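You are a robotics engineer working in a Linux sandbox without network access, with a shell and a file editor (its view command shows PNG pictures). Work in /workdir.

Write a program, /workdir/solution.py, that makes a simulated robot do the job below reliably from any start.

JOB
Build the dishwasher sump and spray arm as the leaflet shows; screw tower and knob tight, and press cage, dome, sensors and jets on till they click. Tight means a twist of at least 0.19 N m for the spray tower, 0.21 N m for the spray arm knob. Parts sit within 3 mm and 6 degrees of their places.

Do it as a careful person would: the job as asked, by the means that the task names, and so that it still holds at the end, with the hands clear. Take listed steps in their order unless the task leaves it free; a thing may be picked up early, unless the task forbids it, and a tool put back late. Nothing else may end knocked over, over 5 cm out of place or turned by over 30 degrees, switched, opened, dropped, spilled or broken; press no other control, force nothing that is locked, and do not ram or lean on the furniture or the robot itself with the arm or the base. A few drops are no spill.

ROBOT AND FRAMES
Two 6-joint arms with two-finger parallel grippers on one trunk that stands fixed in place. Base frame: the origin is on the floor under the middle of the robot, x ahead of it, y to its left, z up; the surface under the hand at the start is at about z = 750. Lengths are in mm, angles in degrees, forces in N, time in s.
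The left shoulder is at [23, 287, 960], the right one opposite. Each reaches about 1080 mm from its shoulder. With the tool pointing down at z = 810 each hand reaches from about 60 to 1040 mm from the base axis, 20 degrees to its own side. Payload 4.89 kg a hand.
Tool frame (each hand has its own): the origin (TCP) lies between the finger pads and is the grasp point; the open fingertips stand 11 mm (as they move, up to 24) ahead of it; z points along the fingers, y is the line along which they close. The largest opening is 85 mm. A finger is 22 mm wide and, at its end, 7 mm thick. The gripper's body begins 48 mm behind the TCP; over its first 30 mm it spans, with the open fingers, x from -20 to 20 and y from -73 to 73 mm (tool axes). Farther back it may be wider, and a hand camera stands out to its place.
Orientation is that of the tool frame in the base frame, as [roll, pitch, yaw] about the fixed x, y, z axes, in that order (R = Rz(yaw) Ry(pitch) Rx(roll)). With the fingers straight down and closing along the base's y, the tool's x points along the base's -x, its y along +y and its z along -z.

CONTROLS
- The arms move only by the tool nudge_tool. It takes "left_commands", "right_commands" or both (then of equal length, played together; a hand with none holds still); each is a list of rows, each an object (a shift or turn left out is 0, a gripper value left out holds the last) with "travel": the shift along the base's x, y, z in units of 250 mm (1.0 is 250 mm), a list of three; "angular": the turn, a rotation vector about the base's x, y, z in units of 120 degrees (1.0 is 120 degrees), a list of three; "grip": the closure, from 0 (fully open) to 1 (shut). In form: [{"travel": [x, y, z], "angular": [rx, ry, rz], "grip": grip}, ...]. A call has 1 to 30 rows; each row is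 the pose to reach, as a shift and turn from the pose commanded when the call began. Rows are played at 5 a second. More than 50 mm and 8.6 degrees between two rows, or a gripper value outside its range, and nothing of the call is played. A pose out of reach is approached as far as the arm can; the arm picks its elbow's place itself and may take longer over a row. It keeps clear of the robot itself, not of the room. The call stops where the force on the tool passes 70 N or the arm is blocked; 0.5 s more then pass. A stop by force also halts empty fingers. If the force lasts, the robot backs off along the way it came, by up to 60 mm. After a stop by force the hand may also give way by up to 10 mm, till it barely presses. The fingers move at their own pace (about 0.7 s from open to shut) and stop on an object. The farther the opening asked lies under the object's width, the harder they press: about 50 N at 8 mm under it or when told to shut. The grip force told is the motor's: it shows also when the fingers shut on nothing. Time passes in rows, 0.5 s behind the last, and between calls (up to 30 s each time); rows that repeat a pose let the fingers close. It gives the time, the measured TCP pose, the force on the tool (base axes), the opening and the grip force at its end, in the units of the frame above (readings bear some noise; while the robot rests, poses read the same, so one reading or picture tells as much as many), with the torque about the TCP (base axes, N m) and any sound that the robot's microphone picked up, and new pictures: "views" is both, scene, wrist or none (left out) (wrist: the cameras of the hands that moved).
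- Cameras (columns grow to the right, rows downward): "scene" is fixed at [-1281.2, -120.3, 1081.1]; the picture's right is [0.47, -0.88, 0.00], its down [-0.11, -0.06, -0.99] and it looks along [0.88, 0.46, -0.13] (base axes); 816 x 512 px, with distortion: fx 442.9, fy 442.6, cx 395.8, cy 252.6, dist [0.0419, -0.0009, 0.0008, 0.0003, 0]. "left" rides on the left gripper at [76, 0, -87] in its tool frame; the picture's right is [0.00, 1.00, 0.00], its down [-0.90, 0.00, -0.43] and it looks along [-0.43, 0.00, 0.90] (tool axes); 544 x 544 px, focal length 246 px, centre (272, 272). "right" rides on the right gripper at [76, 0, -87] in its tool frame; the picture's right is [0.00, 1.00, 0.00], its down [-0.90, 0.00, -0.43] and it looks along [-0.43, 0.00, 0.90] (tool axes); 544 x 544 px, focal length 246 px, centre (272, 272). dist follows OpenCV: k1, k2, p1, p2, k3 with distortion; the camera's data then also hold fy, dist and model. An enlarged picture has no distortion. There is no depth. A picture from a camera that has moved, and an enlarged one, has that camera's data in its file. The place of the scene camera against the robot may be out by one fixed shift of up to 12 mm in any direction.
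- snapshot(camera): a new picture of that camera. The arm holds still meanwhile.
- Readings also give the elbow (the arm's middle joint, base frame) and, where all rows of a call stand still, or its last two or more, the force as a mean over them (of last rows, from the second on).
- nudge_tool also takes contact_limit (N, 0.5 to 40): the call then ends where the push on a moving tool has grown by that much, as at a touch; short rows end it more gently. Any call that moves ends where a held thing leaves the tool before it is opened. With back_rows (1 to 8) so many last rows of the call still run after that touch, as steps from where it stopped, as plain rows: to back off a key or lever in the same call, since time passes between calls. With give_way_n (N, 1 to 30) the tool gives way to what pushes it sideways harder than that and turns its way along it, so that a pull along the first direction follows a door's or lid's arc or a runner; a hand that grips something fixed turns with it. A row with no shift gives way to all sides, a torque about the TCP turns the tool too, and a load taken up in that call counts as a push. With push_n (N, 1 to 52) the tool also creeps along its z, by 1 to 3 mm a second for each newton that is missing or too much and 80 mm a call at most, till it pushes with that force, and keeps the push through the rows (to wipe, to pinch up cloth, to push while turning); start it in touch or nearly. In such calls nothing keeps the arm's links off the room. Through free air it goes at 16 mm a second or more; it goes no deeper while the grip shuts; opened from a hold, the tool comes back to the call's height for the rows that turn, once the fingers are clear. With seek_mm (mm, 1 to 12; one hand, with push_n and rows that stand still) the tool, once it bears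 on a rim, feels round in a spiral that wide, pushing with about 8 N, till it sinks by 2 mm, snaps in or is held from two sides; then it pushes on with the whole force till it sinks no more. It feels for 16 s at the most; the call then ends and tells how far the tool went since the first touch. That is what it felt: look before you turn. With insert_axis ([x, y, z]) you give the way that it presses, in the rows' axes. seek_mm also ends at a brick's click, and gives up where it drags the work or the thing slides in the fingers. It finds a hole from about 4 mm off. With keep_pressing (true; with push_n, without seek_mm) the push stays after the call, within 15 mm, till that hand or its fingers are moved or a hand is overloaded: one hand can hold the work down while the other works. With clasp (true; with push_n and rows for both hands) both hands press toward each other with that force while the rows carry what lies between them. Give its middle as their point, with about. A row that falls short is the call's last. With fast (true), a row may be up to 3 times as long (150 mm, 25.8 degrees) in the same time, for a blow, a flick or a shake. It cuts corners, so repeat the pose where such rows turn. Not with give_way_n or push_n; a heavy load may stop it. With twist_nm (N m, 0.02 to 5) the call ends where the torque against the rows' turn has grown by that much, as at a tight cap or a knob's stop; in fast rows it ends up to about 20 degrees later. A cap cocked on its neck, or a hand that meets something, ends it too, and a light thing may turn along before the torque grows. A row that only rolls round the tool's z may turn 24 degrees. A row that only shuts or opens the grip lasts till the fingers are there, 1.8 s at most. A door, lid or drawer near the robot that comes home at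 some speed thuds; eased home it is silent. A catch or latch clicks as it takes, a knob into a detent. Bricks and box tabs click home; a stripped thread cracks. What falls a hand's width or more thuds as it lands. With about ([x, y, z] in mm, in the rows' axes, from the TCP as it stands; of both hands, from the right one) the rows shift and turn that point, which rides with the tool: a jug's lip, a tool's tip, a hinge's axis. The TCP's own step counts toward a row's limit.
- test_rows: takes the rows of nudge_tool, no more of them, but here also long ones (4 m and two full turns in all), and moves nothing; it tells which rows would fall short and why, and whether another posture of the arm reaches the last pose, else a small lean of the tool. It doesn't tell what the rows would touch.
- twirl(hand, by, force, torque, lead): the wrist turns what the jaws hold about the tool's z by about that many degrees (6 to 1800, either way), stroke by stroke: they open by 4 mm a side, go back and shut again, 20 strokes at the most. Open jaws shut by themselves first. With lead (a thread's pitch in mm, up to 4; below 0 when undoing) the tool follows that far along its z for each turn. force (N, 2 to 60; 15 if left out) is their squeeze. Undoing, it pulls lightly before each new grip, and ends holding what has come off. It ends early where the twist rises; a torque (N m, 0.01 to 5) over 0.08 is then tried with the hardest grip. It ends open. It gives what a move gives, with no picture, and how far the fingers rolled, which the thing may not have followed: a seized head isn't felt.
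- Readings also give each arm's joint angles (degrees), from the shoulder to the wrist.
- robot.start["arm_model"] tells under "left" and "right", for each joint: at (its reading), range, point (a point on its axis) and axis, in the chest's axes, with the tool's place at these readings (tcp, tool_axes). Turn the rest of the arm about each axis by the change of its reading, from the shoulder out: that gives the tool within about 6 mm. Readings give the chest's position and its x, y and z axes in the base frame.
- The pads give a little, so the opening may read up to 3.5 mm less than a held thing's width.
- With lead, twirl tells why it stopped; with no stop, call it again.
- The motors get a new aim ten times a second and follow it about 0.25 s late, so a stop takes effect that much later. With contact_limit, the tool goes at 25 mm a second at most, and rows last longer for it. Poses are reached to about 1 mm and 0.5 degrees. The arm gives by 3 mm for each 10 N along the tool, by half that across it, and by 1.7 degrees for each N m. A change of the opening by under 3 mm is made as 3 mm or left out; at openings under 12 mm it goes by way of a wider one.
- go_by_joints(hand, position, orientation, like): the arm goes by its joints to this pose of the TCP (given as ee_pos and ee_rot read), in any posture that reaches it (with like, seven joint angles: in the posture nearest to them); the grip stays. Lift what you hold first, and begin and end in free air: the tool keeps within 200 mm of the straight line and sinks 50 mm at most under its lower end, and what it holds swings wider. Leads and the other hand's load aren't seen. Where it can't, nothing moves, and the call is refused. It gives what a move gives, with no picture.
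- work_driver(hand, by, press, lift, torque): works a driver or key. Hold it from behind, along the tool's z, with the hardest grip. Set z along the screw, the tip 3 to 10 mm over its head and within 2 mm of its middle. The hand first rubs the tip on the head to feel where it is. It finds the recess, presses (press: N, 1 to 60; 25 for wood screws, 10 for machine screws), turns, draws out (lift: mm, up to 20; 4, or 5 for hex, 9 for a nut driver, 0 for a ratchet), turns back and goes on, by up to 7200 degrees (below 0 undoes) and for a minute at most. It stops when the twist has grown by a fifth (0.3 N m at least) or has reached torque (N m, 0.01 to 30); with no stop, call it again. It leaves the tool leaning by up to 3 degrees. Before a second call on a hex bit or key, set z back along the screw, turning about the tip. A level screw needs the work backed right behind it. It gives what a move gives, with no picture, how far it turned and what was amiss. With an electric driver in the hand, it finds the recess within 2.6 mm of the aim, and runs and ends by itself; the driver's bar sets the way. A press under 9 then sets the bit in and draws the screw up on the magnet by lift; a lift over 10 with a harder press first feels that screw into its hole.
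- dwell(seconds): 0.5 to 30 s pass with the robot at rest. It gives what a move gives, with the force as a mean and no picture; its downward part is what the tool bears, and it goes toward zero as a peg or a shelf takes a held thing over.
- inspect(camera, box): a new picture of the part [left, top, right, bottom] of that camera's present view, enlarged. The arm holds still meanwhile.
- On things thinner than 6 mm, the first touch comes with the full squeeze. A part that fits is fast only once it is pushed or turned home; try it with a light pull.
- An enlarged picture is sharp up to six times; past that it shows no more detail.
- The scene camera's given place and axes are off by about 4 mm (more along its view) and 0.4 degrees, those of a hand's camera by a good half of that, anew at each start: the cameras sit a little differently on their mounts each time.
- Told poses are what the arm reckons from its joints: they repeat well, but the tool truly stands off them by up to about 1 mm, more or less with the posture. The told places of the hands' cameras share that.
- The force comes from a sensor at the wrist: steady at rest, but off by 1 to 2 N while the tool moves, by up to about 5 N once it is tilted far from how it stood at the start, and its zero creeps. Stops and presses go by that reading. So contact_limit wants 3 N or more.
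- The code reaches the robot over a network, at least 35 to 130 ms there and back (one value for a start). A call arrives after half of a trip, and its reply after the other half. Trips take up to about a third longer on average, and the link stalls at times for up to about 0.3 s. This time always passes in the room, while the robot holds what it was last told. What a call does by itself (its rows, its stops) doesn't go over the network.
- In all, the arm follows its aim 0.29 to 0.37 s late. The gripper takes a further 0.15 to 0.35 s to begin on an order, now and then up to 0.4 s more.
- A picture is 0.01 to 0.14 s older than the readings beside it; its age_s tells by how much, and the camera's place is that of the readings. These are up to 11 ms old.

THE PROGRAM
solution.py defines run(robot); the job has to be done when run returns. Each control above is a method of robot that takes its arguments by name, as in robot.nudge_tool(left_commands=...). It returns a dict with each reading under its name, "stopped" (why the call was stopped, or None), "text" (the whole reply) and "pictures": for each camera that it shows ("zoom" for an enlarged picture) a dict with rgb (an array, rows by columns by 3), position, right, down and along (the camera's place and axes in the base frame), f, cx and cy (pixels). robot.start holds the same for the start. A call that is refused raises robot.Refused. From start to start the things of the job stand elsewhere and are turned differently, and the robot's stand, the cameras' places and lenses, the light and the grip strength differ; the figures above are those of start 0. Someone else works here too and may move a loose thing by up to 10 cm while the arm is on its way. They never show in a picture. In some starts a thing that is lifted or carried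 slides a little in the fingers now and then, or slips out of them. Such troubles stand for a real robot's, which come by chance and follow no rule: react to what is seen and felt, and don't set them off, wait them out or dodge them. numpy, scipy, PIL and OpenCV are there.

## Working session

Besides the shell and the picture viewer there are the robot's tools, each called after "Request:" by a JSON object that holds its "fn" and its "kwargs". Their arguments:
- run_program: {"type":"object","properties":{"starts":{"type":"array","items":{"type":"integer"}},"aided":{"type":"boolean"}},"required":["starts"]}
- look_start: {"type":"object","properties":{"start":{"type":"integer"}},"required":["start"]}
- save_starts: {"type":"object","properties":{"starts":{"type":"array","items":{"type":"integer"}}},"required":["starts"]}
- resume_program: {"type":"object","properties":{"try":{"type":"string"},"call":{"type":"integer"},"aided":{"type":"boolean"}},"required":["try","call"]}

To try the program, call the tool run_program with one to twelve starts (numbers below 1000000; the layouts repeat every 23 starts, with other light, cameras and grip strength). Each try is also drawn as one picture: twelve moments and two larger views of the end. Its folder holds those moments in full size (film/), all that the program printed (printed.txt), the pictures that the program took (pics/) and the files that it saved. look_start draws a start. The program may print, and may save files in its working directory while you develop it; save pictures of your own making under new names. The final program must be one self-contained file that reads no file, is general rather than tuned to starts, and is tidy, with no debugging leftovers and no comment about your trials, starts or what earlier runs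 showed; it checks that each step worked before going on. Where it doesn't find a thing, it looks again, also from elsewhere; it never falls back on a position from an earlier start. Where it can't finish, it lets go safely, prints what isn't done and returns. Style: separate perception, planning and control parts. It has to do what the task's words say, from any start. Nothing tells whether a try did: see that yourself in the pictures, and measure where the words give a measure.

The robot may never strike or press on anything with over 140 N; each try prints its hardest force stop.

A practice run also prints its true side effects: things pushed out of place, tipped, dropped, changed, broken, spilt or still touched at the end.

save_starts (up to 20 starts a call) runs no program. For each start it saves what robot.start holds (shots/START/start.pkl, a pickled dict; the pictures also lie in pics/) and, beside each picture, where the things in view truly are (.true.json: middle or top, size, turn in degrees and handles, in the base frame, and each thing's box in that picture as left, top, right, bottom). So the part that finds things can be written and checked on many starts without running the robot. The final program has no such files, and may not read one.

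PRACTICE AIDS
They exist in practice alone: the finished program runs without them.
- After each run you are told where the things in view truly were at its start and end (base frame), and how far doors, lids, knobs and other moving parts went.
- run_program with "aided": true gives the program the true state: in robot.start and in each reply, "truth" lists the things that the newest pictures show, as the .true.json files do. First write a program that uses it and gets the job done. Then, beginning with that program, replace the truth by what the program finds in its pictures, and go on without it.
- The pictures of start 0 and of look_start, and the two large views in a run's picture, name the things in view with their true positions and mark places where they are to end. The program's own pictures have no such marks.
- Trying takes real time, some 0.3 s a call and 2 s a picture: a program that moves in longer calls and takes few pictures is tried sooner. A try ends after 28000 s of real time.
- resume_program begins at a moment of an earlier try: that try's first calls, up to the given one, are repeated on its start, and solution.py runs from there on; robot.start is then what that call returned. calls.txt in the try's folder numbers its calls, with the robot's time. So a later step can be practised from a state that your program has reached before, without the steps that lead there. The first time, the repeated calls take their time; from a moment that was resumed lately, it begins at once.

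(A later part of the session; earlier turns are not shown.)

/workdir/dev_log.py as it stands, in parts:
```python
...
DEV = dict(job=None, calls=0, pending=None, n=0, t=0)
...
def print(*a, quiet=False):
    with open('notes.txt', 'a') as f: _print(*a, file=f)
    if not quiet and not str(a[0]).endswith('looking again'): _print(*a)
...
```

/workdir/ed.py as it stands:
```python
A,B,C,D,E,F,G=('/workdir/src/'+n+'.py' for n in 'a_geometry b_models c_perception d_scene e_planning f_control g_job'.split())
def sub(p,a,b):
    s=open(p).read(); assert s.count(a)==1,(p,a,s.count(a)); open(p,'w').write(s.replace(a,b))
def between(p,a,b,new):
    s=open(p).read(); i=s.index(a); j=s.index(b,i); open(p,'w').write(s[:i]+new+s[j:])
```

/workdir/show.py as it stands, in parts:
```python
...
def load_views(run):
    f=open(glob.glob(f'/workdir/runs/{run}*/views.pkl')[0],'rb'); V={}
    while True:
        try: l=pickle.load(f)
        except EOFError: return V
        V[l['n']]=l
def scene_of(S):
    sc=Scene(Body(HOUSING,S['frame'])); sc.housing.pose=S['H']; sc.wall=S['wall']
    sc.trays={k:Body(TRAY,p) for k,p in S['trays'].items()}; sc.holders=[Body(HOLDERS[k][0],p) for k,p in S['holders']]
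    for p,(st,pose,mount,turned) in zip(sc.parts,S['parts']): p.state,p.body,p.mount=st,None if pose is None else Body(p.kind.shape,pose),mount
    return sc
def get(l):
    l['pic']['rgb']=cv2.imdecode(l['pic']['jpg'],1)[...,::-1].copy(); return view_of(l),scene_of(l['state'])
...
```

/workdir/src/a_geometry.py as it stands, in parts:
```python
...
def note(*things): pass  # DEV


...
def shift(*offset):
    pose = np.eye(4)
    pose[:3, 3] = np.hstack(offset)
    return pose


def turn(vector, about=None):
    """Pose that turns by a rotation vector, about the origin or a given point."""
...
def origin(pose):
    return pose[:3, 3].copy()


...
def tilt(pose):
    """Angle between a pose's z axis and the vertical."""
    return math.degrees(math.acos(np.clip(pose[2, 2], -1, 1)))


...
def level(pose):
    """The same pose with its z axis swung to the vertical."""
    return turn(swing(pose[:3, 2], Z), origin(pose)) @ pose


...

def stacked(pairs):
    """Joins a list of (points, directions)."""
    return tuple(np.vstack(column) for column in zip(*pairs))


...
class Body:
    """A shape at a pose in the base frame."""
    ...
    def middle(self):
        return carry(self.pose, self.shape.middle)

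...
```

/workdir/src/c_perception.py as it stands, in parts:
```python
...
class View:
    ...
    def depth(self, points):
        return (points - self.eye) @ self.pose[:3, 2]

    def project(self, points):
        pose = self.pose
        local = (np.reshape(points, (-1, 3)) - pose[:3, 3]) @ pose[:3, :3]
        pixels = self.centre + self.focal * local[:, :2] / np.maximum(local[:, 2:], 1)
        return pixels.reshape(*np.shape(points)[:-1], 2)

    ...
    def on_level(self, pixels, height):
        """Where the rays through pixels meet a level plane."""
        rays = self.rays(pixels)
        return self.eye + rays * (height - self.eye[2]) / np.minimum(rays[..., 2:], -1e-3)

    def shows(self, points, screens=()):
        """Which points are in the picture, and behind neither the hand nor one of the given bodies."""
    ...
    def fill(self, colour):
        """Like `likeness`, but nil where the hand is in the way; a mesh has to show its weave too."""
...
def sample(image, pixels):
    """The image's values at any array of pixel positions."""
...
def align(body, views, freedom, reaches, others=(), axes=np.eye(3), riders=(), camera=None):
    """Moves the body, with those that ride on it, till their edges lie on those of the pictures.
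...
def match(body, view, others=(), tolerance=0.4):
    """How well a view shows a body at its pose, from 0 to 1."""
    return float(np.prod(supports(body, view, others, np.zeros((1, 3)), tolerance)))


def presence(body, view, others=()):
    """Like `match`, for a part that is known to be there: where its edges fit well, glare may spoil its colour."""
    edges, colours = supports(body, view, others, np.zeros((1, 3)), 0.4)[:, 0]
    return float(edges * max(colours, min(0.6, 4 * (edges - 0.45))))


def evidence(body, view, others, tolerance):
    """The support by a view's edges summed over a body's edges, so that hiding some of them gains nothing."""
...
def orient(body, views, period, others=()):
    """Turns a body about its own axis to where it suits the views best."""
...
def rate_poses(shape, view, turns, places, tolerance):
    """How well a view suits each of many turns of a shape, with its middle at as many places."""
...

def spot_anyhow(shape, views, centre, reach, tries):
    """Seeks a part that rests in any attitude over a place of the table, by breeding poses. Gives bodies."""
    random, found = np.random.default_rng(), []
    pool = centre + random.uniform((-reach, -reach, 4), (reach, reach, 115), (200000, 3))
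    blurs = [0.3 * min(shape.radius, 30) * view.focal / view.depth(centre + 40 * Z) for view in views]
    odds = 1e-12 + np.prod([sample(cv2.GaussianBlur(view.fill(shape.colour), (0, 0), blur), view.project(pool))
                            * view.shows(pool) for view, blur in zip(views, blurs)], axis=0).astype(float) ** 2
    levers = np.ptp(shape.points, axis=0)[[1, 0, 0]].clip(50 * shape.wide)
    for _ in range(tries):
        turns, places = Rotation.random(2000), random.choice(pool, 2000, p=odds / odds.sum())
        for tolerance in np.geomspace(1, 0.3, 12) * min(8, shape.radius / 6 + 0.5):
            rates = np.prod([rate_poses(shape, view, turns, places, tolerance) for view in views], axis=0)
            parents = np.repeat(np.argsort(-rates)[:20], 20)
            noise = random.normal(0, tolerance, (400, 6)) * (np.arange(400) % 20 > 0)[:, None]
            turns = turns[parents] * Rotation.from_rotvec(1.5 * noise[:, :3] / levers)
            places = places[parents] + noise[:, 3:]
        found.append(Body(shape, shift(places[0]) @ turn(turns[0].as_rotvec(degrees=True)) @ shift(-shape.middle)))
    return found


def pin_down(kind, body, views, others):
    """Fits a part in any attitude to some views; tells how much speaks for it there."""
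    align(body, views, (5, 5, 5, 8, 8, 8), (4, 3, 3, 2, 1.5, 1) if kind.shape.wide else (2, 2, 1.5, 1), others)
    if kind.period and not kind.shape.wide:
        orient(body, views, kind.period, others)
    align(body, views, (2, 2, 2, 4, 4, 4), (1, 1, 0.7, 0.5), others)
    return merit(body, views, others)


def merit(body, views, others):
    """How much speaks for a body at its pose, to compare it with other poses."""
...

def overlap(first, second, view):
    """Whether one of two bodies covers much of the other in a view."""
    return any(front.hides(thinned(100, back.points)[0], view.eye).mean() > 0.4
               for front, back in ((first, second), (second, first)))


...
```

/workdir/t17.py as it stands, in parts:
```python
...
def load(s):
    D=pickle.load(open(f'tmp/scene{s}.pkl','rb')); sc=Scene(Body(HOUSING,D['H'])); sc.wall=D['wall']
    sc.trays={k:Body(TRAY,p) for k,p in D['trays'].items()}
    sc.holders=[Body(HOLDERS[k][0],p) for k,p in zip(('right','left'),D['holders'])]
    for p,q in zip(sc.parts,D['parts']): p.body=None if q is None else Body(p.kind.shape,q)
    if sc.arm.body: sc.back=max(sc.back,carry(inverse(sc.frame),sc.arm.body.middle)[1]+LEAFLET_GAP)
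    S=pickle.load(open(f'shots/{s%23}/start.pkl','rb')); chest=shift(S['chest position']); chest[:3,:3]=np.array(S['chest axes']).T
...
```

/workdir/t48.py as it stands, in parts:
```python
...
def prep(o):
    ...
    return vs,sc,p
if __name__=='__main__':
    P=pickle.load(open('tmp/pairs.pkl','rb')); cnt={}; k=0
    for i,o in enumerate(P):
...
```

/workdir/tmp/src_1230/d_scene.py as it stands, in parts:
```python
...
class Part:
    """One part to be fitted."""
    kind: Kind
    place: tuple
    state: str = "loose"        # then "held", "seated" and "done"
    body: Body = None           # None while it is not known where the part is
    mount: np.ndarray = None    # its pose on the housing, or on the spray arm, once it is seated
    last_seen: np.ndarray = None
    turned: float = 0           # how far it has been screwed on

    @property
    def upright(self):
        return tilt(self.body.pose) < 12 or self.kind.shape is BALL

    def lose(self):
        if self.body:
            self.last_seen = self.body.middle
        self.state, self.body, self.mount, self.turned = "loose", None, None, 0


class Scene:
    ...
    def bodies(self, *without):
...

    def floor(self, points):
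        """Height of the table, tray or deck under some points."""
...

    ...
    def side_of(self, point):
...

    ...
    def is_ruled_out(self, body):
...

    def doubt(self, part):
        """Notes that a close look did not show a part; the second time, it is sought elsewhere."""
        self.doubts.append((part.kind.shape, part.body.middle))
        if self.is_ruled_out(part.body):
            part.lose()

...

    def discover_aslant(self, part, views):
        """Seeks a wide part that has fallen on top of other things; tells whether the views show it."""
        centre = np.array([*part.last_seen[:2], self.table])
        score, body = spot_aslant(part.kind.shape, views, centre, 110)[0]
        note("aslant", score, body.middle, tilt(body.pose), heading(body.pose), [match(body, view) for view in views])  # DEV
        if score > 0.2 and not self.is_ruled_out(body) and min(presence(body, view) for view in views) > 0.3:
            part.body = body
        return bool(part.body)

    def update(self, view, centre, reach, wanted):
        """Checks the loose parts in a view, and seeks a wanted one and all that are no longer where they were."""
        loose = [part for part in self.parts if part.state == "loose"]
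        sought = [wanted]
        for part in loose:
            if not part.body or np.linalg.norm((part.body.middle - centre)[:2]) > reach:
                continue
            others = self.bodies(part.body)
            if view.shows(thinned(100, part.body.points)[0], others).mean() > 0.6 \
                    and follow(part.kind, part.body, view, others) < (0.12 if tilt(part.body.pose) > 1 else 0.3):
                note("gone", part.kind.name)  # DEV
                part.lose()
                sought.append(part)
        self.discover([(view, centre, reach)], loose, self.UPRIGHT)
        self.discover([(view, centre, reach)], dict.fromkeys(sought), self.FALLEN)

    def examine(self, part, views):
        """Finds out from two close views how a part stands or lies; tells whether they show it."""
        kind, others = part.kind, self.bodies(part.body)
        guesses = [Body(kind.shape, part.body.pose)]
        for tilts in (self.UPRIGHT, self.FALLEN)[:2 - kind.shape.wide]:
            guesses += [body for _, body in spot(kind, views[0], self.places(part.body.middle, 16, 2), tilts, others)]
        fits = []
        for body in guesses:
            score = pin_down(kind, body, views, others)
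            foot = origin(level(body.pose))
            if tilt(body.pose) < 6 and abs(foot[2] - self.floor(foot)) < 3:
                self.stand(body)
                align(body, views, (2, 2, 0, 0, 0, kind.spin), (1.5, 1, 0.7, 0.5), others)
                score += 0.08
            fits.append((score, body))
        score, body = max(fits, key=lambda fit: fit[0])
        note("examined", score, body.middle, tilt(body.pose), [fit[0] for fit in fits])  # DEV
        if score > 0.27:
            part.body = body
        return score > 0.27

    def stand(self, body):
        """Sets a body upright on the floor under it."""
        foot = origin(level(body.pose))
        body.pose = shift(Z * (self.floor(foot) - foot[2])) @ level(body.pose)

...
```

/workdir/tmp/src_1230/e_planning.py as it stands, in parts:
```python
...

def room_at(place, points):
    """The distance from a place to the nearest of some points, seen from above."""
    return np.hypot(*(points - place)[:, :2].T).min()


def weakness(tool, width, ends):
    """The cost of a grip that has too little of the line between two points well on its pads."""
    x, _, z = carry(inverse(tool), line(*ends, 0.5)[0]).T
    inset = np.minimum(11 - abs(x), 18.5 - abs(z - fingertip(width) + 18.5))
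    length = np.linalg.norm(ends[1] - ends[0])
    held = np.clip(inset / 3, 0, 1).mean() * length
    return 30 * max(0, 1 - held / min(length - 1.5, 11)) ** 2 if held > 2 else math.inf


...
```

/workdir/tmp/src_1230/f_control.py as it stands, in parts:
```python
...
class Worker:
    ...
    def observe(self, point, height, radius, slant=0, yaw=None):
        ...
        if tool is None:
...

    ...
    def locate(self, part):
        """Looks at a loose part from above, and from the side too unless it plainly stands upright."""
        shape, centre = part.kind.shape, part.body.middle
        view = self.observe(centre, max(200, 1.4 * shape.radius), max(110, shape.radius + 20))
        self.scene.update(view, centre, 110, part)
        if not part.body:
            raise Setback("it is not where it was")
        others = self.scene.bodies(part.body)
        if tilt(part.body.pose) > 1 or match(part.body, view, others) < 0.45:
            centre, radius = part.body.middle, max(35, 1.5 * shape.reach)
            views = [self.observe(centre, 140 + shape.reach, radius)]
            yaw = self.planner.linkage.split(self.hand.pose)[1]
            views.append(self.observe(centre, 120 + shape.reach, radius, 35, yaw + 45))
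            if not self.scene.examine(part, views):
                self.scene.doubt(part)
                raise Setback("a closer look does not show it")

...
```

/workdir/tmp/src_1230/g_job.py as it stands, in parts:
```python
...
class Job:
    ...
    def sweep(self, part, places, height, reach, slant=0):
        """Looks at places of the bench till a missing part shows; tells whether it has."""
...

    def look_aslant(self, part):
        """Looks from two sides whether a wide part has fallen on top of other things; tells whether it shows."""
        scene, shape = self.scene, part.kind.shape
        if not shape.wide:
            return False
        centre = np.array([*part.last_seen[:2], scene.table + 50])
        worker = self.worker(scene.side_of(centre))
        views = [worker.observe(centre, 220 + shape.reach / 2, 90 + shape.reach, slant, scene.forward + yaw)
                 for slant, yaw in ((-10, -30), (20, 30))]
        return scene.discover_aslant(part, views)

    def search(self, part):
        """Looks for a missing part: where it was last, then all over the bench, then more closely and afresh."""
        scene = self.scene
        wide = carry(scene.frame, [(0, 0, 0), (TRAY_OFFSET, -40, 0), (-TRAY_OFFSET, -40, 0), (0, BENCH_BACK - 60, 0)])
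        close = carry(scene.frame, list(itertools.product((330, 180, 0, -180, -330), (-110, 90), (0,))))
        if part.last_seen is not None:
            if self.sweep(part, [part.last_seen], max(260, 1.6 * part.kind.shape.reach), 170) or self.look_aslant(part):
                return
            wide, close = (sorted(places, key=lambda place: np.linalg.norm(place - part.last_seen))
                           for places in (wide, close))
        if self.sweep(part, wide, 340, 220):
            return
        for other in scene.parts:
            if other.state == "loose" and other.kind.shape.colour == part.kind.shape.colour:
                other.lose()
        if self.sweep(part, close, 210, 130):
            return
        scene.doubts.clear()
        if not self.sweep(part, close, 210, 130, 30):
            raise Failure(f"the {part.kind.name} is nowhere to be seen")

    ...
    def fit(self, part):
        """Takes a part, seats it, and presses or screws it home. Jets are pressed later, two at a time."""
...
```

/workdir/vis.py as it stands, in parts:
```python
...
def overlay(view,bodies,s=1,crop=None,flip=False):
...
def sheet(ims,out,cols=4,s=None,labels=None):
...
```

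```bash
cd /workdir; export OMP_NUM_THREADS=1 OPENBLAS_NUM_THREADS=1; cat > t49.py <<'E'
from t48 import *
P=pickle.load(open('tmp/pairs.pkl','rb'))
def breed(shape, views, centre, reach, tries, tolf, n0, gens, keep, kids, base):
    random, found = np.random.default_rng(), []
    pool = centre + random.uniform((-reach, -reach, 4), (reach, reach, 115), (200000, 3))
    blurs = [0.3 * min(shape.radius, 30) * view.focal / view.depth(centre + 40 * Z) for view in views]
    odds = 1e-12 + np.prod([sample(cv2.GaussianBlur(view.fill(shape.colour), (0, 0), blur), view.project(pool))
                            * view.shows(pool) for view, blur in zip(views, blurs)], axis=0).astype(float) ** 2
    levers = np.ptp(shape.points, axis=0)[[1, 0, 0]].clip(50 * shape.wide)
    for _ in range(tries):
        turns, places = Rotation.random(n0), random.choice(pool, n0, p=odds / odds.sum())
        for step in np.geomspace(1, 0.3, gens) * min(8, shape.radius / 6 + 0.5):
            rates = np.prod([rate_poses(shape, view, turns, places, step*tolf) for view in views], axis=0)
            parents = np.repeat(np.argsort(-rates)[:keep], kids)
            noise = random.normal(0, step, (keep*kids, 6)) * (np.arange(keep*kids) % kids > 0)[:, None]
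            turns = turns[parents] * Rotation.from_rotvec(1.5 * noise[:, :3] / levers)
            places = places[parents] + noise[:, 3:]
        found.append(Body(shape, shift(places[0]) @ turn(turns[0].as_rotvec(degrees=True)) @ shift(-shape.middle)))
    return found
cases=[(P[i],*prep(P[i])) for i in (73,76,91,93,90,6,51,105,108,85)]
for cfg in eval(sys.argv[1]):
    t0=time.time(); r=[]
    for o,vs,sc,p in cases:
        F=breed(p.kind.shape,vs,np.array([*o['c'][:2],sc.table]),25,*cfg); t=o['true']
        r.append(sum(abs(tilt(b.pose)-t['tilt'])<12 and np.linalg.norm(b.middle-t['centre'])<6 for b in F)/len(F))
    print(cfg,np.round(r,2),'%.1fs'%((time.time()-t0)/len(cases)),flush=True)
E
(timeout 570 python3 t49.py "[(16,.5,2000,12,20,20,0),(16,.3,2000,12,20,20,0),(16,.15,2000,12,20,20,0)]" > tmp/a.txt 2>&1 & timeout 570 python3 t49.py "[(48,.3,400,12,5,25,0),(48,.5,100,14,4,30,0),(16,.3,6000,12,60,7,0)]" > tmp/b.txt 2>&1; wait); cat tmp/a.txt tmp/b.txt
```

```text
(16, 0.5, 2000, 12, 20, 20, 0) [0.44 0.5  0.38 0.56 1.   1.   0.88 1.   1.   0.56] 3.9s
(16, 0.3, 2000, 12, 20, 20, 0) [0.81 0.69 0.69 0.81 1.   0.88 0.88 1.   1.   0.5 ] 3.3s
(16, 0.15, 2000, 12, 20, 20, 0) [0.75 0.38 0.88 0.62 0.94 0.94 0.81 1.   1.   0.75] 3.3s
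(48, 0.3, 400, 12, 5, 25, 0) [0.29 0.27 0.17 0.17 0.67 0.67 0.56 1.   0.96 0.33] 3.5s
(48, 0.5, 100, 14, 4, 30, 0) [0.21 0.19 0.15 0.17 0.52 0.23 0.29 0.88 0.79 0.27] 2.9s
(16, 0.3, 6000, 12, 60, 7, 0) [0.88 0.88 0.94 0.94 1.   1.   1.   1.   1.   0.81] 5.4s
```

```bash
cd /workdir; grep -v ">> heard\|TRUE" runs/037_start139/notes.txt | tail -32 | cut -c1-140; echo; grep -v "TRUE" runs/037_start158/notes.txt | awk '/DROPPED spray arm/{on=1} on' | cut -c1-170 | head -60
```

```text
  [182 p49] housing 0.53 [-0.2 -0.2  0. ] -135.33
  [184 p50] in hand 0.84 0.13 [0.5 0.2 0.5] [-0.   0.2 -0. ]
  [184 p50] housing 0.32 [ 0.3 -0.1  0. ] -135.23
  [190 p50] inserted 18.50 2.50 [-0.8 -1.5  1.3]
  [191 p50] pushed 16.40 [-1.  -3.8  2.7]
  [192 p50] >> the left tool went since the first touch: [-1.4, -3.8, -8.9]
  [192 p50] >> stopped in row 2 (left hand): it sank and bears again, or is held from two sides; the commanded pose is now the measured one
  [192 p50] sought 7.40 [-1.7 -3.5  6.1]
dome: it does not go into its place; looking again
  [198 p51] housing 0.54 [-0.3  0.1  0. ] -135.39
  [200 p52] in hand 0.84 1.51 [ 0.6  0.2 -1.6] [ 0.   0.5 -0. ]
  [200 p52] housing 0.34 [0.4 0.3 0. ] -135.12
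  [206 p52] inserted 17.56 2.50 [-0.6 -0.9  0.6]
  [207 p52] pushed 16.96 [-1.5 -3.1  2. ]
  [208 p52] >> the left tool went since the first touch: [-1.6, -2.7, -8.6]
  [208 p52] >> stopped in row 2 (left hand): it sank and bears again, or is held from two sides; the commanded pose is now the measured one
  [208 p52] sought 7.46 [-1.6 -2.5  5.6]
dome: it does not go into its place; looking again
  [214 p53] housing 0.55 [-0.2 -0.1  0. ] -135.33
  [216 p54] in hand 0.84 0.06 [0.4 0.2 0.5] [ 0.  -0.1 -0. ]
  [216 p54] housing 0.38 [ 0.3 -0.1  0. ] -135.23
  [218 p54] inserted 17.26 2.50 [-0.7 -0.9  0.4]
  [219 p54] pushed 13.46 [-0.8 -3.7  1.6]
  [220 p54] >> the left tool went since the first touch: [0.0, 0.5, -5.8]
  [220 p54] >> stopped in row 2 (left hand): it sank and bears again, or is held from two sides; the commanded pose is now the measured one
  [220 p54] sought 6.16 [-1.2 -2.1  5.5]
dome: it does not go into its place; looking again
Stopped: dome went wrong 6 times.
  [226 p55] in hand 0.79 2.17 [ 0.3  0.2 -2.6] [ 0.1 -0.5 -0. ]
clearing the left hand: there is no room to put it down
Not done: float, dome, cage, heat sensor, turbidity sensor, screen, diverter disc, tower, fine filter, coarse filter, bearing ring, spray ar
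calls 227 t 439.2 cpu 82
```

```bash
cd /workdir; grep -v "TRUE" runs/037_start158/notes.txt | awk '/== spray arm/{on=1} on' | cut -c1-200 | head -50
```

```text
== spray arm call 672 t 1338.6 cpu 304
  [677 p174] gone spray arm
spray arm: it is not where it was; looking again
  [684 p177] aslant 0.26 [709.8 -91.3 756.1] 16.16 167.40 (0.16 0.17)
  [697 p181] >> heard: pop
  [729 p191] gone knob
  [759 p200] >> the right upper arm leant on something, up to 19 N
Stopped: the spray arm is nowhere to be seen.
  [762 p201] >> the right upper arm leant on something, up to 17 N
Not done: fine filter, coarse filter, bearing ring, spray arm, knob, orange jet, orange jet, blue jet, blue jet.
calls 762 t 1779.8 cpu 544
```

```bash
cd /workdir; export OMP_NUM_THREADS=1; grep -n ">>" runs/037_start158/notes.txt | grep -v "heard: snap\|stopped in row\|TRUE" | cut -c1-160 | head -20; cat > t50.py <<'E'
from show import *
V=load_views(sys.argv[1]); last=None
for n,l in V.items():
    for t in l['truth'] or []:
        if sys.argv[2] in t['name']:
            s=(tuple(np.round(np.array(t['centre'])/3)),t['tilt'],t['yaw']//3)
            if s!=last: print(n,l['call'],t['centre'],t['yaw'],t['tilt'],'tool',origin(l['tool']).round(),l['side'])
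            last=s
E
timeout 100 python3 t50.py 037_start158 "lower spray"; grep -v TRUE runs/037_start158/notes.txt | awk '/== fine/{on=1} on' | grep -v "examined\|closer look" | cut -c1-130 | head -40; grep -c "leant" runs/03[4-7]_*/notes.txt | grep -v ":0"
```

```text
162:  [371 p90] >> heard: thud
316:  [697 p181] >> heard: pop
332:  [759 p200] >> the right upper arm leant on something, up to 19 N
335:  [762 p201] >> the right upper arm leant on something, up to 17 N
1 3 [747.0, -52.0, 761.0] -135.0 0 tool [624. 108. 898.] left
135 567 [747.0, -52.0, 761.0] -136.0 0 tool [746. -54. 774.] right
136 570 [578.0, 86.0, 922.0] 148.0 0 tool [576.  86. 936.] right
137 574 [478.0, -296.0, 884.0] 142.0 25 tool [ 479. -298.  891.] right
138 577 [478.0, -296.0, 910.0] 142.0 25 tool [ 479. -298.  917.] right
139 579 [457.0, -162.0, 991.0] 142.0 25 tool [ 458. -163.  998.] right
140 581 [478.0, -296.0, 883.0] 142.0 24 tool [ 479. -298.  890.] right
141 584 [479.0, -296.0, 910.0] 142.0 25 tool [ 480. -297.  917.] right
142 586 [457.0, -162.0, 991.0] 142.0 25 tool [ 458. -163.  998.] right
143 588 [477.0, -300.0, 884.0] 142.0 25 tool [ 478. -301.  891.] right
144 591 [477.0, -300.0, 911.0] 142.0 25 tool [ 478. -301.  918.] right
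145 593 [457.0, -163.0, 991.0] 142.0 24 tool [ 459. -164.  998.] right
146 595 [476.0, -300.0, 883.0] 142.0 25 tool [ 477. -301.  890.] right
147 598 [477.0, -300.0, 910.0] 142.0 25 tool [ 478. -301.  918.] right
148 600 [457.0, -162.0, 991.0] 142.0 24 tool [ 458. -164.  998.] right
149 602 [476.0, -300.0, 883.0] 142.0 25 tool [ 478. -301.  891.] right
150 605 [477.0, -300.0, 911.0] 142.0 25 tool [ 478. -301.  918.] right
151 607 [456.0, -163.0, 991.0] 142.0 25 tool [ 458. -164.  999.] right
152 609 [478.0, -297.0, 883.0] 142.0 25 tool [ 479. -298.  890.] right
153 612 [512.0, -150.0, 863.0] 142.0 25 tool [ 513. -152.  870.] right
154 615 [513.0, -149.0, 910.0] 142.0 25 tool [ 514. -150.  918.] right
155 617 [457.0, -161.0, 990.0] 142.0 25 tool [ 458. -163.  998.] right
156 619 [513.0, -150.0, 862.0] 142.0 25 tool [ 514. -151.  870.] right
157 622 [513.0, -148.0, 911.0] 142.0 25 tool [ 514. -150.  919.] right
158 624 [457.0, -162.0, 991.0] 142.0 24 tool [ 458. -163.  998.] right
159 626 [513.0, -149.0, 862.0] 142.0 24 tool [ 514. -151.  869.] right
160 629 [513.0, -147.0, 911.0] 142.0 25 tool [ 514. -149.  918.] right
161 631 [457.0, -162.0, 991.0] 142.0 24 tool [ 458. -163.  998.] right
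162 633 [513.0, -149.0, 862.0] 142.0 24 tool [ 514. -151.  870.] right
163 636 [513.0, -147.0, 911.0] 142.0 25 tool [ 514. -149.  918.] right
164 638 [457.0, -162.0, 991.0] 142.0 25 tool [ 458. -163.  998.] right
165 640 [513.0, -149.0, 863.0] 142.0 25 tool [ 514. -151.  870.] right
166 643 [513.0, -148.0, 910.0] 142.0 24 tool [ 514. -150.  917.] right
167 645 [457.0, -162.0, 991.0] 142.0 25 tool [ 458. -163.  998.] right
168 647 [513.0, -149.0, 863.0] 142.0 25 tool [ 514. -150.  870.] right
169 652 [379.0, -419.0, 1043.0] -173.0 24 tool [786. 122. 877.] left
174 677 [801.0, -105.0, 956.0] 142.0 31 tool [ 803. -107.  964.] right
175 680 [802.0, -106.0, 987.0] 142.0 31 tool [ 804. -108.  994.] right
176 682 [783.0, -180.0, 1026.0] 112.0 31 tool [ 784. -183. 1033.] right
177 684 [707.0, -40.0, 1026.0] 172.0 31 tool [ 709.  -42. 1033.] right
178 686 [775.0, -112.0, 991.0] 142.0 31 tool [ 777. -114.  998.] right
179 688 [669.0, -6.0, 990.0] 142.0 31 tool [671.  -8. 998.] right
180 692 [378.0, -419.0, 1043.0] -173.0 31 tool [ 822.  205. 1002.] left
181 696 [457.0, -161.0, 990.0] 142.0 31 tool [ 458. -163.  998.] right
182 698 [730.0, -69.0, 866.0] 148.0 13 tool [733. -72. 873.] right
183 703 [379.0, -420.0, 1039.0] -174.0 13 tool [859.  57. 872.] left
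184 707 [604.0, -196.0, 861.0] 143.0 13 tool [ 606. -198.  868.] right
185 709 [590.0, 74.0, 866.0] 142.0 25 tool [593.  71. 873.] right
186 714 [377.0, -421.0, 1038.0] -173.0 24 tool [911. 140. 872.] left
188 719 [463.0, -55.0, 861.0] 142.0 24 tool [466. -58. 868.] right
189 721 [498.0, -302.0, 862.0] 142.0 23 tool [ 500. -305.  869.] right
190 725 [377.0, -420.0, 1042.0] -173.0 24 tool [824. 304. 872.] left
191 729 [357.0, -161.0, 861.0] 141.0 24 tool [ 359. -163.  868.] right
192 731 [657.0, 3.0, 877.0] 146.0 18 tool [659.   2. 883.] right
193 736 [378.0, -418.0, 1046.0] -172.0 9 tool [783. 132. 886.] left
194 740 [530.0, -122.0, 878.0] 144.0 19 tool [ 531. -123.  883.] right
195 742 [516.0, 146.0, 878.0] 144.0 19 tool [518. 145. 883.] right
196 747 [378.0, -420.0, 1045.0] -171.0 9 tool [889. 238. 886.] left
198 752 [388.0, 19.0, 878.0] 144.0 19 tool [390.  18. 883.] right
199 754 [424.0, -228.0, 877.0] 144.0 19 tool [ 425. -230.  883.] right
200 757 [378.0, -420.0, 1045.0] -171.0 8 tool [748. 380. 887.] left
201 760 [281.0, -86.0, 878.0] 145.0 10 tool [284. -88. 883.] right
== fine filter call 484 t 878.4 cpu 132
  [487 p107] grip fine filter 1.30 (60 -30.03 0.00 [ 0.  -0.  39.7])
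  [491 p108] home in 0.64 [-0.5  0.2  0. ] -0.00
  [498 p109] home in 0.50 [-0.  -0.1  0. ] -0.00
  [499 p109] gripped 47.70 48 [ 0.2 -0.2  0.7]
  [500 p110] in hand 0.55 0.25 [ 0.5  0.1 -1.1] [ 0.1 -0.1 -0. ]
  [503 p110] DROPPED fine filter 14 [  0.3 -55.5 182.7]
fine filter: it slipped out of the fingers; looking again
  [506 p111] LANDED ((fine filter [  1.9 -56.4  64.5] 48))
  [508 p112] LANDED ((fine filter [  1.9 -56.4  64.5] 48))
  [523 p117] found fine filter 0.38 [745.3 -51.2 767.5] 180.00
  [537 p123] grip fine filter inf None
fine filter: there was no room for the fingers; looking again
  [551 p129] grip fine filter inf None
fine filter: there was no room for the fingers; looking again
  [558 p132] grip fine filter 0.50 (60 29.97 0.00 [-0.  -0.  42.3])
  [562 p133] home in 0.40 [-0.2 -0.2  0. ] 0.86
  [565 p134] home in 0.40 [-0.5  0.1  0. ] -0.72
  [566 p134] gripped 44.80 48 [0.2 0.1 0.9]
  [567 p135] in hand 0.20 3.18 [-5.5  0.4  2.8] [ 0.2 -0.1 -0. ]
  [570 p136] housing 0.37 [-0.3  0.5  0. ] -134.99
fine filter: it slipped out of the fingers; looking again
SKIPPED fine filter fine filter went wrong 6 times
== coarse filter call 572 t 1151.7 cpu 255
  [574 p137] gone coarse filter
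coarse filter: it is not where it was; looking again
  [579 p139] found coarse filter 0.60 [ 422.4 -242.5  783. ] 0.00
  [581 p140] gone coarse filter
coarse filter: it is not where it was; looking again
  [586 p142] found coarse filter 0.46 [ 421.4 -246.   783. ] 0.00
  [588 p143] gone coarse filter
coarse filter: it is not where it was; looking again
  [593 p145] found coarse filter 0.45 [ 421.6 -246.2  783. ] 0.00
  [595 p146] gone coarse filter
coarse filter: it is not where it was; looking again
  [600 p148] found coarse filter 0.45 [ 421.4 -246.1  783. ] 0.00
  [602 p149] gone coarse filter
coarse filter: it is not where it was; looking again
  [607 p151] found coarse filter 0.51 [ 422.6 -243.2  783. ] 0.00
  [609 p152] gone coarse filter
runs/037_start158/notes.txt:2
```

```bash
cd /workdir; export OMP_NUM_THREADS=1 OPENBLAS_NUM_THREADS=1; python3 - <<'E'
from ed import *
between(C,'def spot_anyhow(','def pin_down(','''def likely_places(shape, views, centre, reach, twins):
    """Places over a spot of the table for a part's middle, and the odds of each by its colour in the views."""
    places = centre + np.random.default_rng().uniform((-reach, -reach, 4), (reach, reach, 140), (300000, 3))
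    odds = np.ones(len(places))
    for view in views:
        size = min(shape.radius, 30) * view.focal / view.depth(centre + 40 * Z)
        patch, field = (cv2.GaussianBlur(view.fill(shape.colour), (0, 0), size * share) for share in (0.3, 1.2))
        odds *= (sample(patch * (1 - 0.9 * field), view.project(places)) * view.shows(places)) ** 2
    for twin in twins:
        odds *= np.linalg.norm(places - twin.middle, axis=1) > twin.shape.radius
    return places, (odds + 1e-20) / (odds + 1e-20).sum()


def spot_anyhow(shape, views, centre, reach, twins, tries):
    """Seeks a part over a spot of the table by breeding poses: in any attitude, but a wide one face up."""
    random, found = np.random.default_rng(), []
    pool, odds = likely_places(shape, views, centre, reach, twins)
    levers = np.ptp(shape.points, axis=0)[[1, 0, 0]].clip(50 * shape.wide)
    for _ in range(tries):
        turns, places = Rotation.random(6000), random.choice(pool, 6000, p=odds)
        if shape.wide:
            turns = Rotation.from_euler("xyz", random.normal(0, (0.4, 25 / shape.radius, 3), (6000, 3)))
        for step in np.geomspace(1, 0.3, 12) * min(8, shape.radius / 6 + 0.5):
            rates = np.prod([rate_poses(shape, view, turns, places, step * (1 if shape.wide else 0.3))
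                             for view in views], axis=0) * (turns.apply(Z)[:, 2] > (0.6 if shape.wide else -2))
            parents = np.repeat(np.argsort(-rates)[:60], 7)
            noise = random.normal(0, step, (420, 6)) * (np.arange(420) % 7 > 0)[:, None]
            turns = turns[parents] * Rotation.from_rotvec(1.5 * noise[:, :3] / levers)
            places = places[parents] + noise[:, 3:]
        found.append(Body(shape, shift(places[0]) @ turn(turns[0].as_rotvec(degrees=True)) @ shift(-shape.middle)))
    return found


''')
between(C,'def pin_down(','def overlap(','''def pin_down(kind, body, views, others):
    """Fits a part in any attitude to some views; tells how much speaks for it, to compare it with other poses."""
    align(body, views, (5, 5, 5, 8, 8, 8), (4, 3, 3, 2, 1.5, 1) if kind.shape.wide else (2, 2, 1.5, 1), others)
    if kind.period and not kind.shape.wide:
        orient(body, views, kind.period, others)
    align(body, views, (2, 2, 2, 4, 4, 4), (1, 1, 0.7, 0.5), others)
    return np.prod([max(0, evidence(body, view, others, 0.4)) * match(body, view, others) for view in views])


''')
between(D,'    def discover_aslant(','    def update(','')
between(D,'    def examine(','    def stand(','''    def examine(self, part, views, centre, reach):
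        """Finds out from two views how a part stands or lies near a place; tells whether they show it."""
        kind, shape, others = part.kind, part.kind.shape, self.bodies(part.body)
        twins = [body for body in others if body.shape.colour == shape.colour and not body.shape.wide]
        guesses = spot_anyhow(shape, views, np.array([*centre[:2], self.table]), reach, twins, 6 + reach // 6)
        guesses += [Body(shape, part.body.pose)] if part.body else []
        fits = [(pin_down(kind, body, views, others), body) for body in guesses]
        for _, body in sorted(fits, key=lambda fit: -fit[0]):
            if not shape.wide:
                flipped = Body(shape, body.pose @ turn(X * 180, shape.middle))
                body = max(body, flipped, key=lambda guess: pin_down(kind, guess, views, others))
            foot = origin(level(body.pose))
            if tilt(body.pose) < 6 and abs(foot[2] - self.floor(foot)) < 2:
                self.stand(body)
                align(body, views, (2, 2, 0, 0, 0, kind.spin), (1.5, 1, 0.7, 0.5), others)
            score = min(presence(body, view, others) for view in views)
            note("examined", score, body.middle, tilt(body.pose), reach, [round(fit[0]) for fit in fits])  # DEV
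            if score < (0.42 if shape.wide else 0.33):
                return False
            if not self.is_ruled_out(body) and all(room_at(body.middle, twin.middle[None]) > 8 for twin in twins):
                part.body = body
                return True
        return False

''')
between(E,'def room_at(','def weakness(','')
sub(A,'def stacked(pairs):','''def room_at(place, points):
    """The distance from a place to the nearest of some points, seen from above."""
    return np.hypot(*(points - place)[:, :2].T).min()


def stacked(pairs):''')
sub(D,'''    turned: float = 0           # how far it has been screwed on
''','''    astray: bool = False        # whether it has been lost or doubted since it was last taken
    turned: float = 0           # how far it has been screwed on
''')
sub(D,'''        if self.body:
            self.last_seen = self.body.middle
        self.state, self.body, self.mount, self.turned = "loose", None, None, 0''','''        if self.body and (self.last_seen is None or not self.astray):
            self.last_seen = self.body.middle
        self.state, self.body, self.mount, self.astray, self.turned = "loose", None, None, True, 0''')
sub(D,'''        self.doubts.append((part.kind.shape, part.body.middle))
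''','''        self.doubts.append((part.kind.shape, part.body.middle))
        part.astray = True
''')
sub(F,'''        others = self.scene.bodies(part.body)
        if tilt(part.body.pose) > 1 or match(part.body, view, others) < 0.45:''','''        if part.astray or tilt(part.body.pose) > 1 or match(part.body, view, self.scene.bodies(part.body)) < 0.45:''')
sub(F,"if not self.scene.examine(part, views):","if not self.scene.examine(part, views, centre, 25):")
between(G,'    def look_aslant(','    def search(','''    def look_aslant(self, part):
        """Looks from two sides whether a part has fallen onto or against other things."""
        scene, shape = self.scene, part.kind.shape
        centre = np.array([*part.last_seen[:2], scene.table + 50])
        worker = self.worker(scene.side_of(centre))
        views = [worker.observe(centre, 200 + shape.reach / 2, 90 + shape.reach, slant, scene.forward + yaw)
                 for slant, yaw in ((-10, -30), (20, 30))]
        scene.examine(part, views, centre, 110)

''')
sub(G,'''            if self.sweep(part, [part.last_seen], max(260, 1.6 * part.kind.shape.reach), 170) or self.look_aslant(part):
                return
''','''            self.sweep(part, [part.last_seen], max(260, 1.6 * part.kind.shape.reach), 170)
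            self.look_aslant(part)
            if part.body:
                return
''')
E
cat > t48.py <<'E'
from show import *
import time,d_scene
def prep(o):
    vs=[get(l)[0] for l in o['views']]; sc=scene_of(o['views'][1]['state'])
    p=min((p for p in sc.parts if p.kind.name==o['kind']),key=lambda p:np.linalg.norm(p.body.middle-o['c']) if p.body else 50)
    return vs,sc,p
if __name__=='__main__':
    P=pickle.load(open('tmp/pairs.pkl','rb')); cnt={}; k=0; L=[]
    d_scene.note=lambda *a:L.append(a)
    for i,o in enumerate(P):
        cnt[o['kind']]=cnt.get(o['kind'],0)+1
        if o['kind'] in('heat sensor',) and cnt[o['kind']]%12 or o['kind'] in('diverter disc','spray arm','tower') and o['what']=='examined' and cnt[o['kind']]%4: continue
        if len(sys.argv)>2 and not any(a in o['kind']+o['run'] for a in sys.argv[2:]): continue
        k+=1
        if k%2!=int(sys.argv[1]): continue
        vs,sc,p=prep(o); t0=time.time(); t=o['true']; p.body=None
        near=o['what']=='examined' and o.get('reach',25)==25
        c=o['c'] if near else vs[0].on_level((272,272),sc.table+50)
        ok=sc.examine(p,vs,c,25 if near else 110); a=L[-1]
        print(i,o['run'][9:],o['n'],o['kind'][:6],'near' if near else 'far','old %.2f/%d'%(o['score'],o['tilt']),'true',t and (t['tilt'],round(float(np.linalg.norm(a[2]-t['centre'])))),'new',ok,'%.2f/%d'%(a[1],a[3]),'%.0fs'%(time.time()-t0),flush=True)
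E
(timeout 570 python3 t48.py 0 > tmp/a.txt 2>&1 & timeout 570 python3 t48.py 1 > tmp/b.txt 2>&1; wait); cat tmp/a.txt tmp/b.txt | sort -k4,5 -k1,1n
```

```text
85 146 56 cage near old 0.60/109 true (72, 2) new True 0.67/71 4s
86 146 63 cage near old 0.72/90 true (90, 1) new True 0.76/90 4s
73 144 124 coarse near old 0.21/82 true (77, 1) new True 0.59/76 13s
74 144 127 coarse near old 0.22/82 true (77, 0) new True 0.58/76 10s
75 144 131 coarse near old 0.22/82 true (77, 1) new True 0.58/76 10s
76 144 134 coarse near old 0.13/84 true (77, 1) new True 0.56/76 10s
77 144 140 coarse near old 0.20/107 true (77, 1) new True 0.59/76 10s
90 146 158 coarse near old 0.29/113 true (148, 1) new True 0.62/147 7s
91 146 170 coarse near old 0.30/87 true (77, 1) new True 0.54/76 10s
92 146 175 coarse near old 0.34/85 true (77, 1) new True 0.54/76 9s
93 146 181 coarse near old 0.31/85 true (77, 1) new True 0.51/76 10s
94 146 187 coarse near old 0.40/81 true (77, 1) new True 0.55/76 10s
51 141 115 divert near old 0.77/120 true (121, 1) new True 0.77/120 15s
59 142 101 divert near old 0.77/120 true (121, 0) new True 0.75/120 16s
83 146 35 dome near old 0.65/115 true (116, 2) new True 0.66/115 4s
84 146 42 dome near old 0.91/0 true (0, 2) new True 0.56/0 5s
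111 155 58 dome near old 0.65/89 true (90, 1) new True 0.66/89 6s
124 158 33 dome near old 0.82/0 true (0, 1) new True 0.82/0 5s
34 138 120 fine f near old 0.12/171 true (94, 340) new False 0.17/170 7s
35 138 123 fine f near old 0.12/171 true (94, 338) new False 0.21/163 7s
115 155 162 fine f near old 0.16/96 true (31, 224) new False 0.22/96 7s
116 155 165 fine f near old 0.23/10 true (31, 225) new False 0.32/156 7s
117 155 179 fine f near old 0.16/78 true (31, 420) new False 0.03/165 7s
127 158 120 fine f near old 0.26/8 true (48, 229) new False 0.30/95 7s
128 158 123 fine f near old 0.39/169 true (48, 268) new False 0.31/96 7s
129 158 126 fine f near old 0.25/5 true (48, 233) new False 0.31/153 7s
130 158 129 fine f near old 0.34/171 true (48, 234) new False 0.32/144 7s
131 158 132 fine f near old 0.31/9 true (48, 232) new False 0.22/147 7s
78 145 22 float near old 0.83/0 true (0, 1) new True 0.84/0 4s
12 113 49 heat s near old 0.53/89 true (90, 2) new True 0.52/89 10s
24 126 44 heat s near old 0.60/89 true (90, 3) new True 0.60/89 9s
53 142 42 heat s near old 0.54/91 true (90, 3) new True 0.53/90 10s
105 154 66 heat s near old 0.63/179 true (180, 3) new True 0.61/179 9s
95 146 202 orange near old 0.77/0 true None new True 0.68/0 4s
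46 141 88 screen far old 0.78/17 true (17, 2) new True 0.68/17 16s
55 142 74 screen far old 0.32/38 true (39, 208) new True 0.70/53 13s
66 143 99 screen far old 0.38/16 true (17, 71) new True 0.49/32 13s
109 154 100 screen far old 0.35/13 true (15, 76) new True 0.52/37 11s
47 141 91 screen near old 0.66/16 true (17, 2) new True 0.67/16 9s
56 142 77 screen near old 0.62/38 true (39, 2) new True 0.60/38 6s
67 143 102 screen near old 0.62/16 true (17, 1) new True 0.61/16 6s
110 154 103 screen near old 0.61/14 true (15, 1) new True 0.61/14 6s
114 155 112 screen near old 0.61/15 true (18, 2) new True 0.69/17 7s
36 138 187 spray  far old 0.40/22 true (157, 72) new False 0.28/23 20s
43 140 138 spray  far old 0.42/45 true (0, 362) new False 0.17/51 16s
68 143 156 spray  far old 0.37/41 true (0, 154) new False 0.22/26 17s
69 143 164 spray  far old 0.38/62 true (0, 195) new False 0.23/66 17s
70 143 172 spray  far old 0.35/45 true (0, 169) new False 0.23/28 15s
81 145 142 spray  far old 0.40/44 true (0, 158) new False 0.22/21 15s
82 145 150 spray  far old 0.39/46 true (0, 237) new False 0.17/51 13s
96 146 213 spray  far old 0.45/12 true (160, 169) new False 0.12/41 14s
118 155 200 spray  far old 0.45/14 true (165, 171) new False 0.12/57 17s
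132 158 177 spray  far old 0.26/16 true (31, 340) new False -0.00/14 16s
39 138 196 spray  near old 0.56/20 true (157, 9) new True 0.55/20 12s
99 146 222 spray  near old 0.48/6 true (160, 14) new True 0.47/11 6s
119 155 203 spray  near old 0.50/14 true (165, 12) new True 0.52/14 7s
123 155 215 spray  near old 0.50/14 true (165, 21) new True 0.52/13 8s
63 142 124 tower near old 0.18/0 true (16, 1) new True 0.51/16 7s
108 154 82 turbid near old 0.51/90 true (90, 0) new True 0.52/90 9s
```

```bash
cd /workdir; export OMP_NUM_THREADS=1 OPENBLAS_NUM_THREADS=1; cat > t49.py <<'E'
from t48 import *
P=pickle.load(open('tmp/pairs.pkl','rb')); ims=[]
for i in map(int,sys.argv[1:]):
    o=P[i]; vs,sc,p=prep(o); p.body=None; t=o['true']; sh=p.kind.shape
    F=spot_anyhow(sh,vs,np.array([t['centre'][0]+20,t['centre'][1]-20,sc.table]),110,[],12); others=sc.bodies()
    F=sorted(((pin_down(p.kind,b,vs,others),b) for b in F),key=lambda f:-f[0])
    print(i,t['tilt'],[(round(s),round(tilt(b.pose)),round(float(np.linalg.norm(b.middle-t['centre'])))) for s,b in F])
    ims+=[overlay(v,[F[0][1]],1,flip=True) for v in vs]
sheet(ims,'tmp/o.png',4,380)
E
timeout 500 python3 t49.py 55 66 109 81
```

```text
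55 39 [(8494, 38, 1), (8430, 38, 2), (8428, 38, 2), (8428, 38, 2), (8427, 38, 1), (8403, 38, 2), (8342, 38, 2), (411, 39, 11), (301, 37, 17), (228, 36, 16), (38, 40, 29), (33, 40, 19)]
66 17 [(13293, 16, 2), (13271, 16, 2), (13269, 16, 2), (13257, 16, 2), (13256, 16, 2), (13225, 16, 2), (13221, 16, 2), (13214, 16, 2), (13040, 16, 2), (13028, 16, 2), (13027, 16, 2), (260, 9, 4)]
109 15 [(21345, 13, 1), (21332, 13, 1), (21287, 13, 1), (21270, 13, 1), (21233, 13, 1), (21187, 13, 1), (21105, 13, 1), (21088, 13, 1), (21083, 13, 2), (21081, 14, 1), (21024, 13, 1), (20877, 14, 2)]
81 0 [(39299, 13, 5), (34154, 12, 4), (30508, 6, 1), (7708, 64, 198), (5186, 23, 162), (1302, 8, 30), (0, 39, 176), (0, 51, 176), (0, 52, 160), (0, 45, 158), (0, 48, 166), (0, 8, 103)]
```

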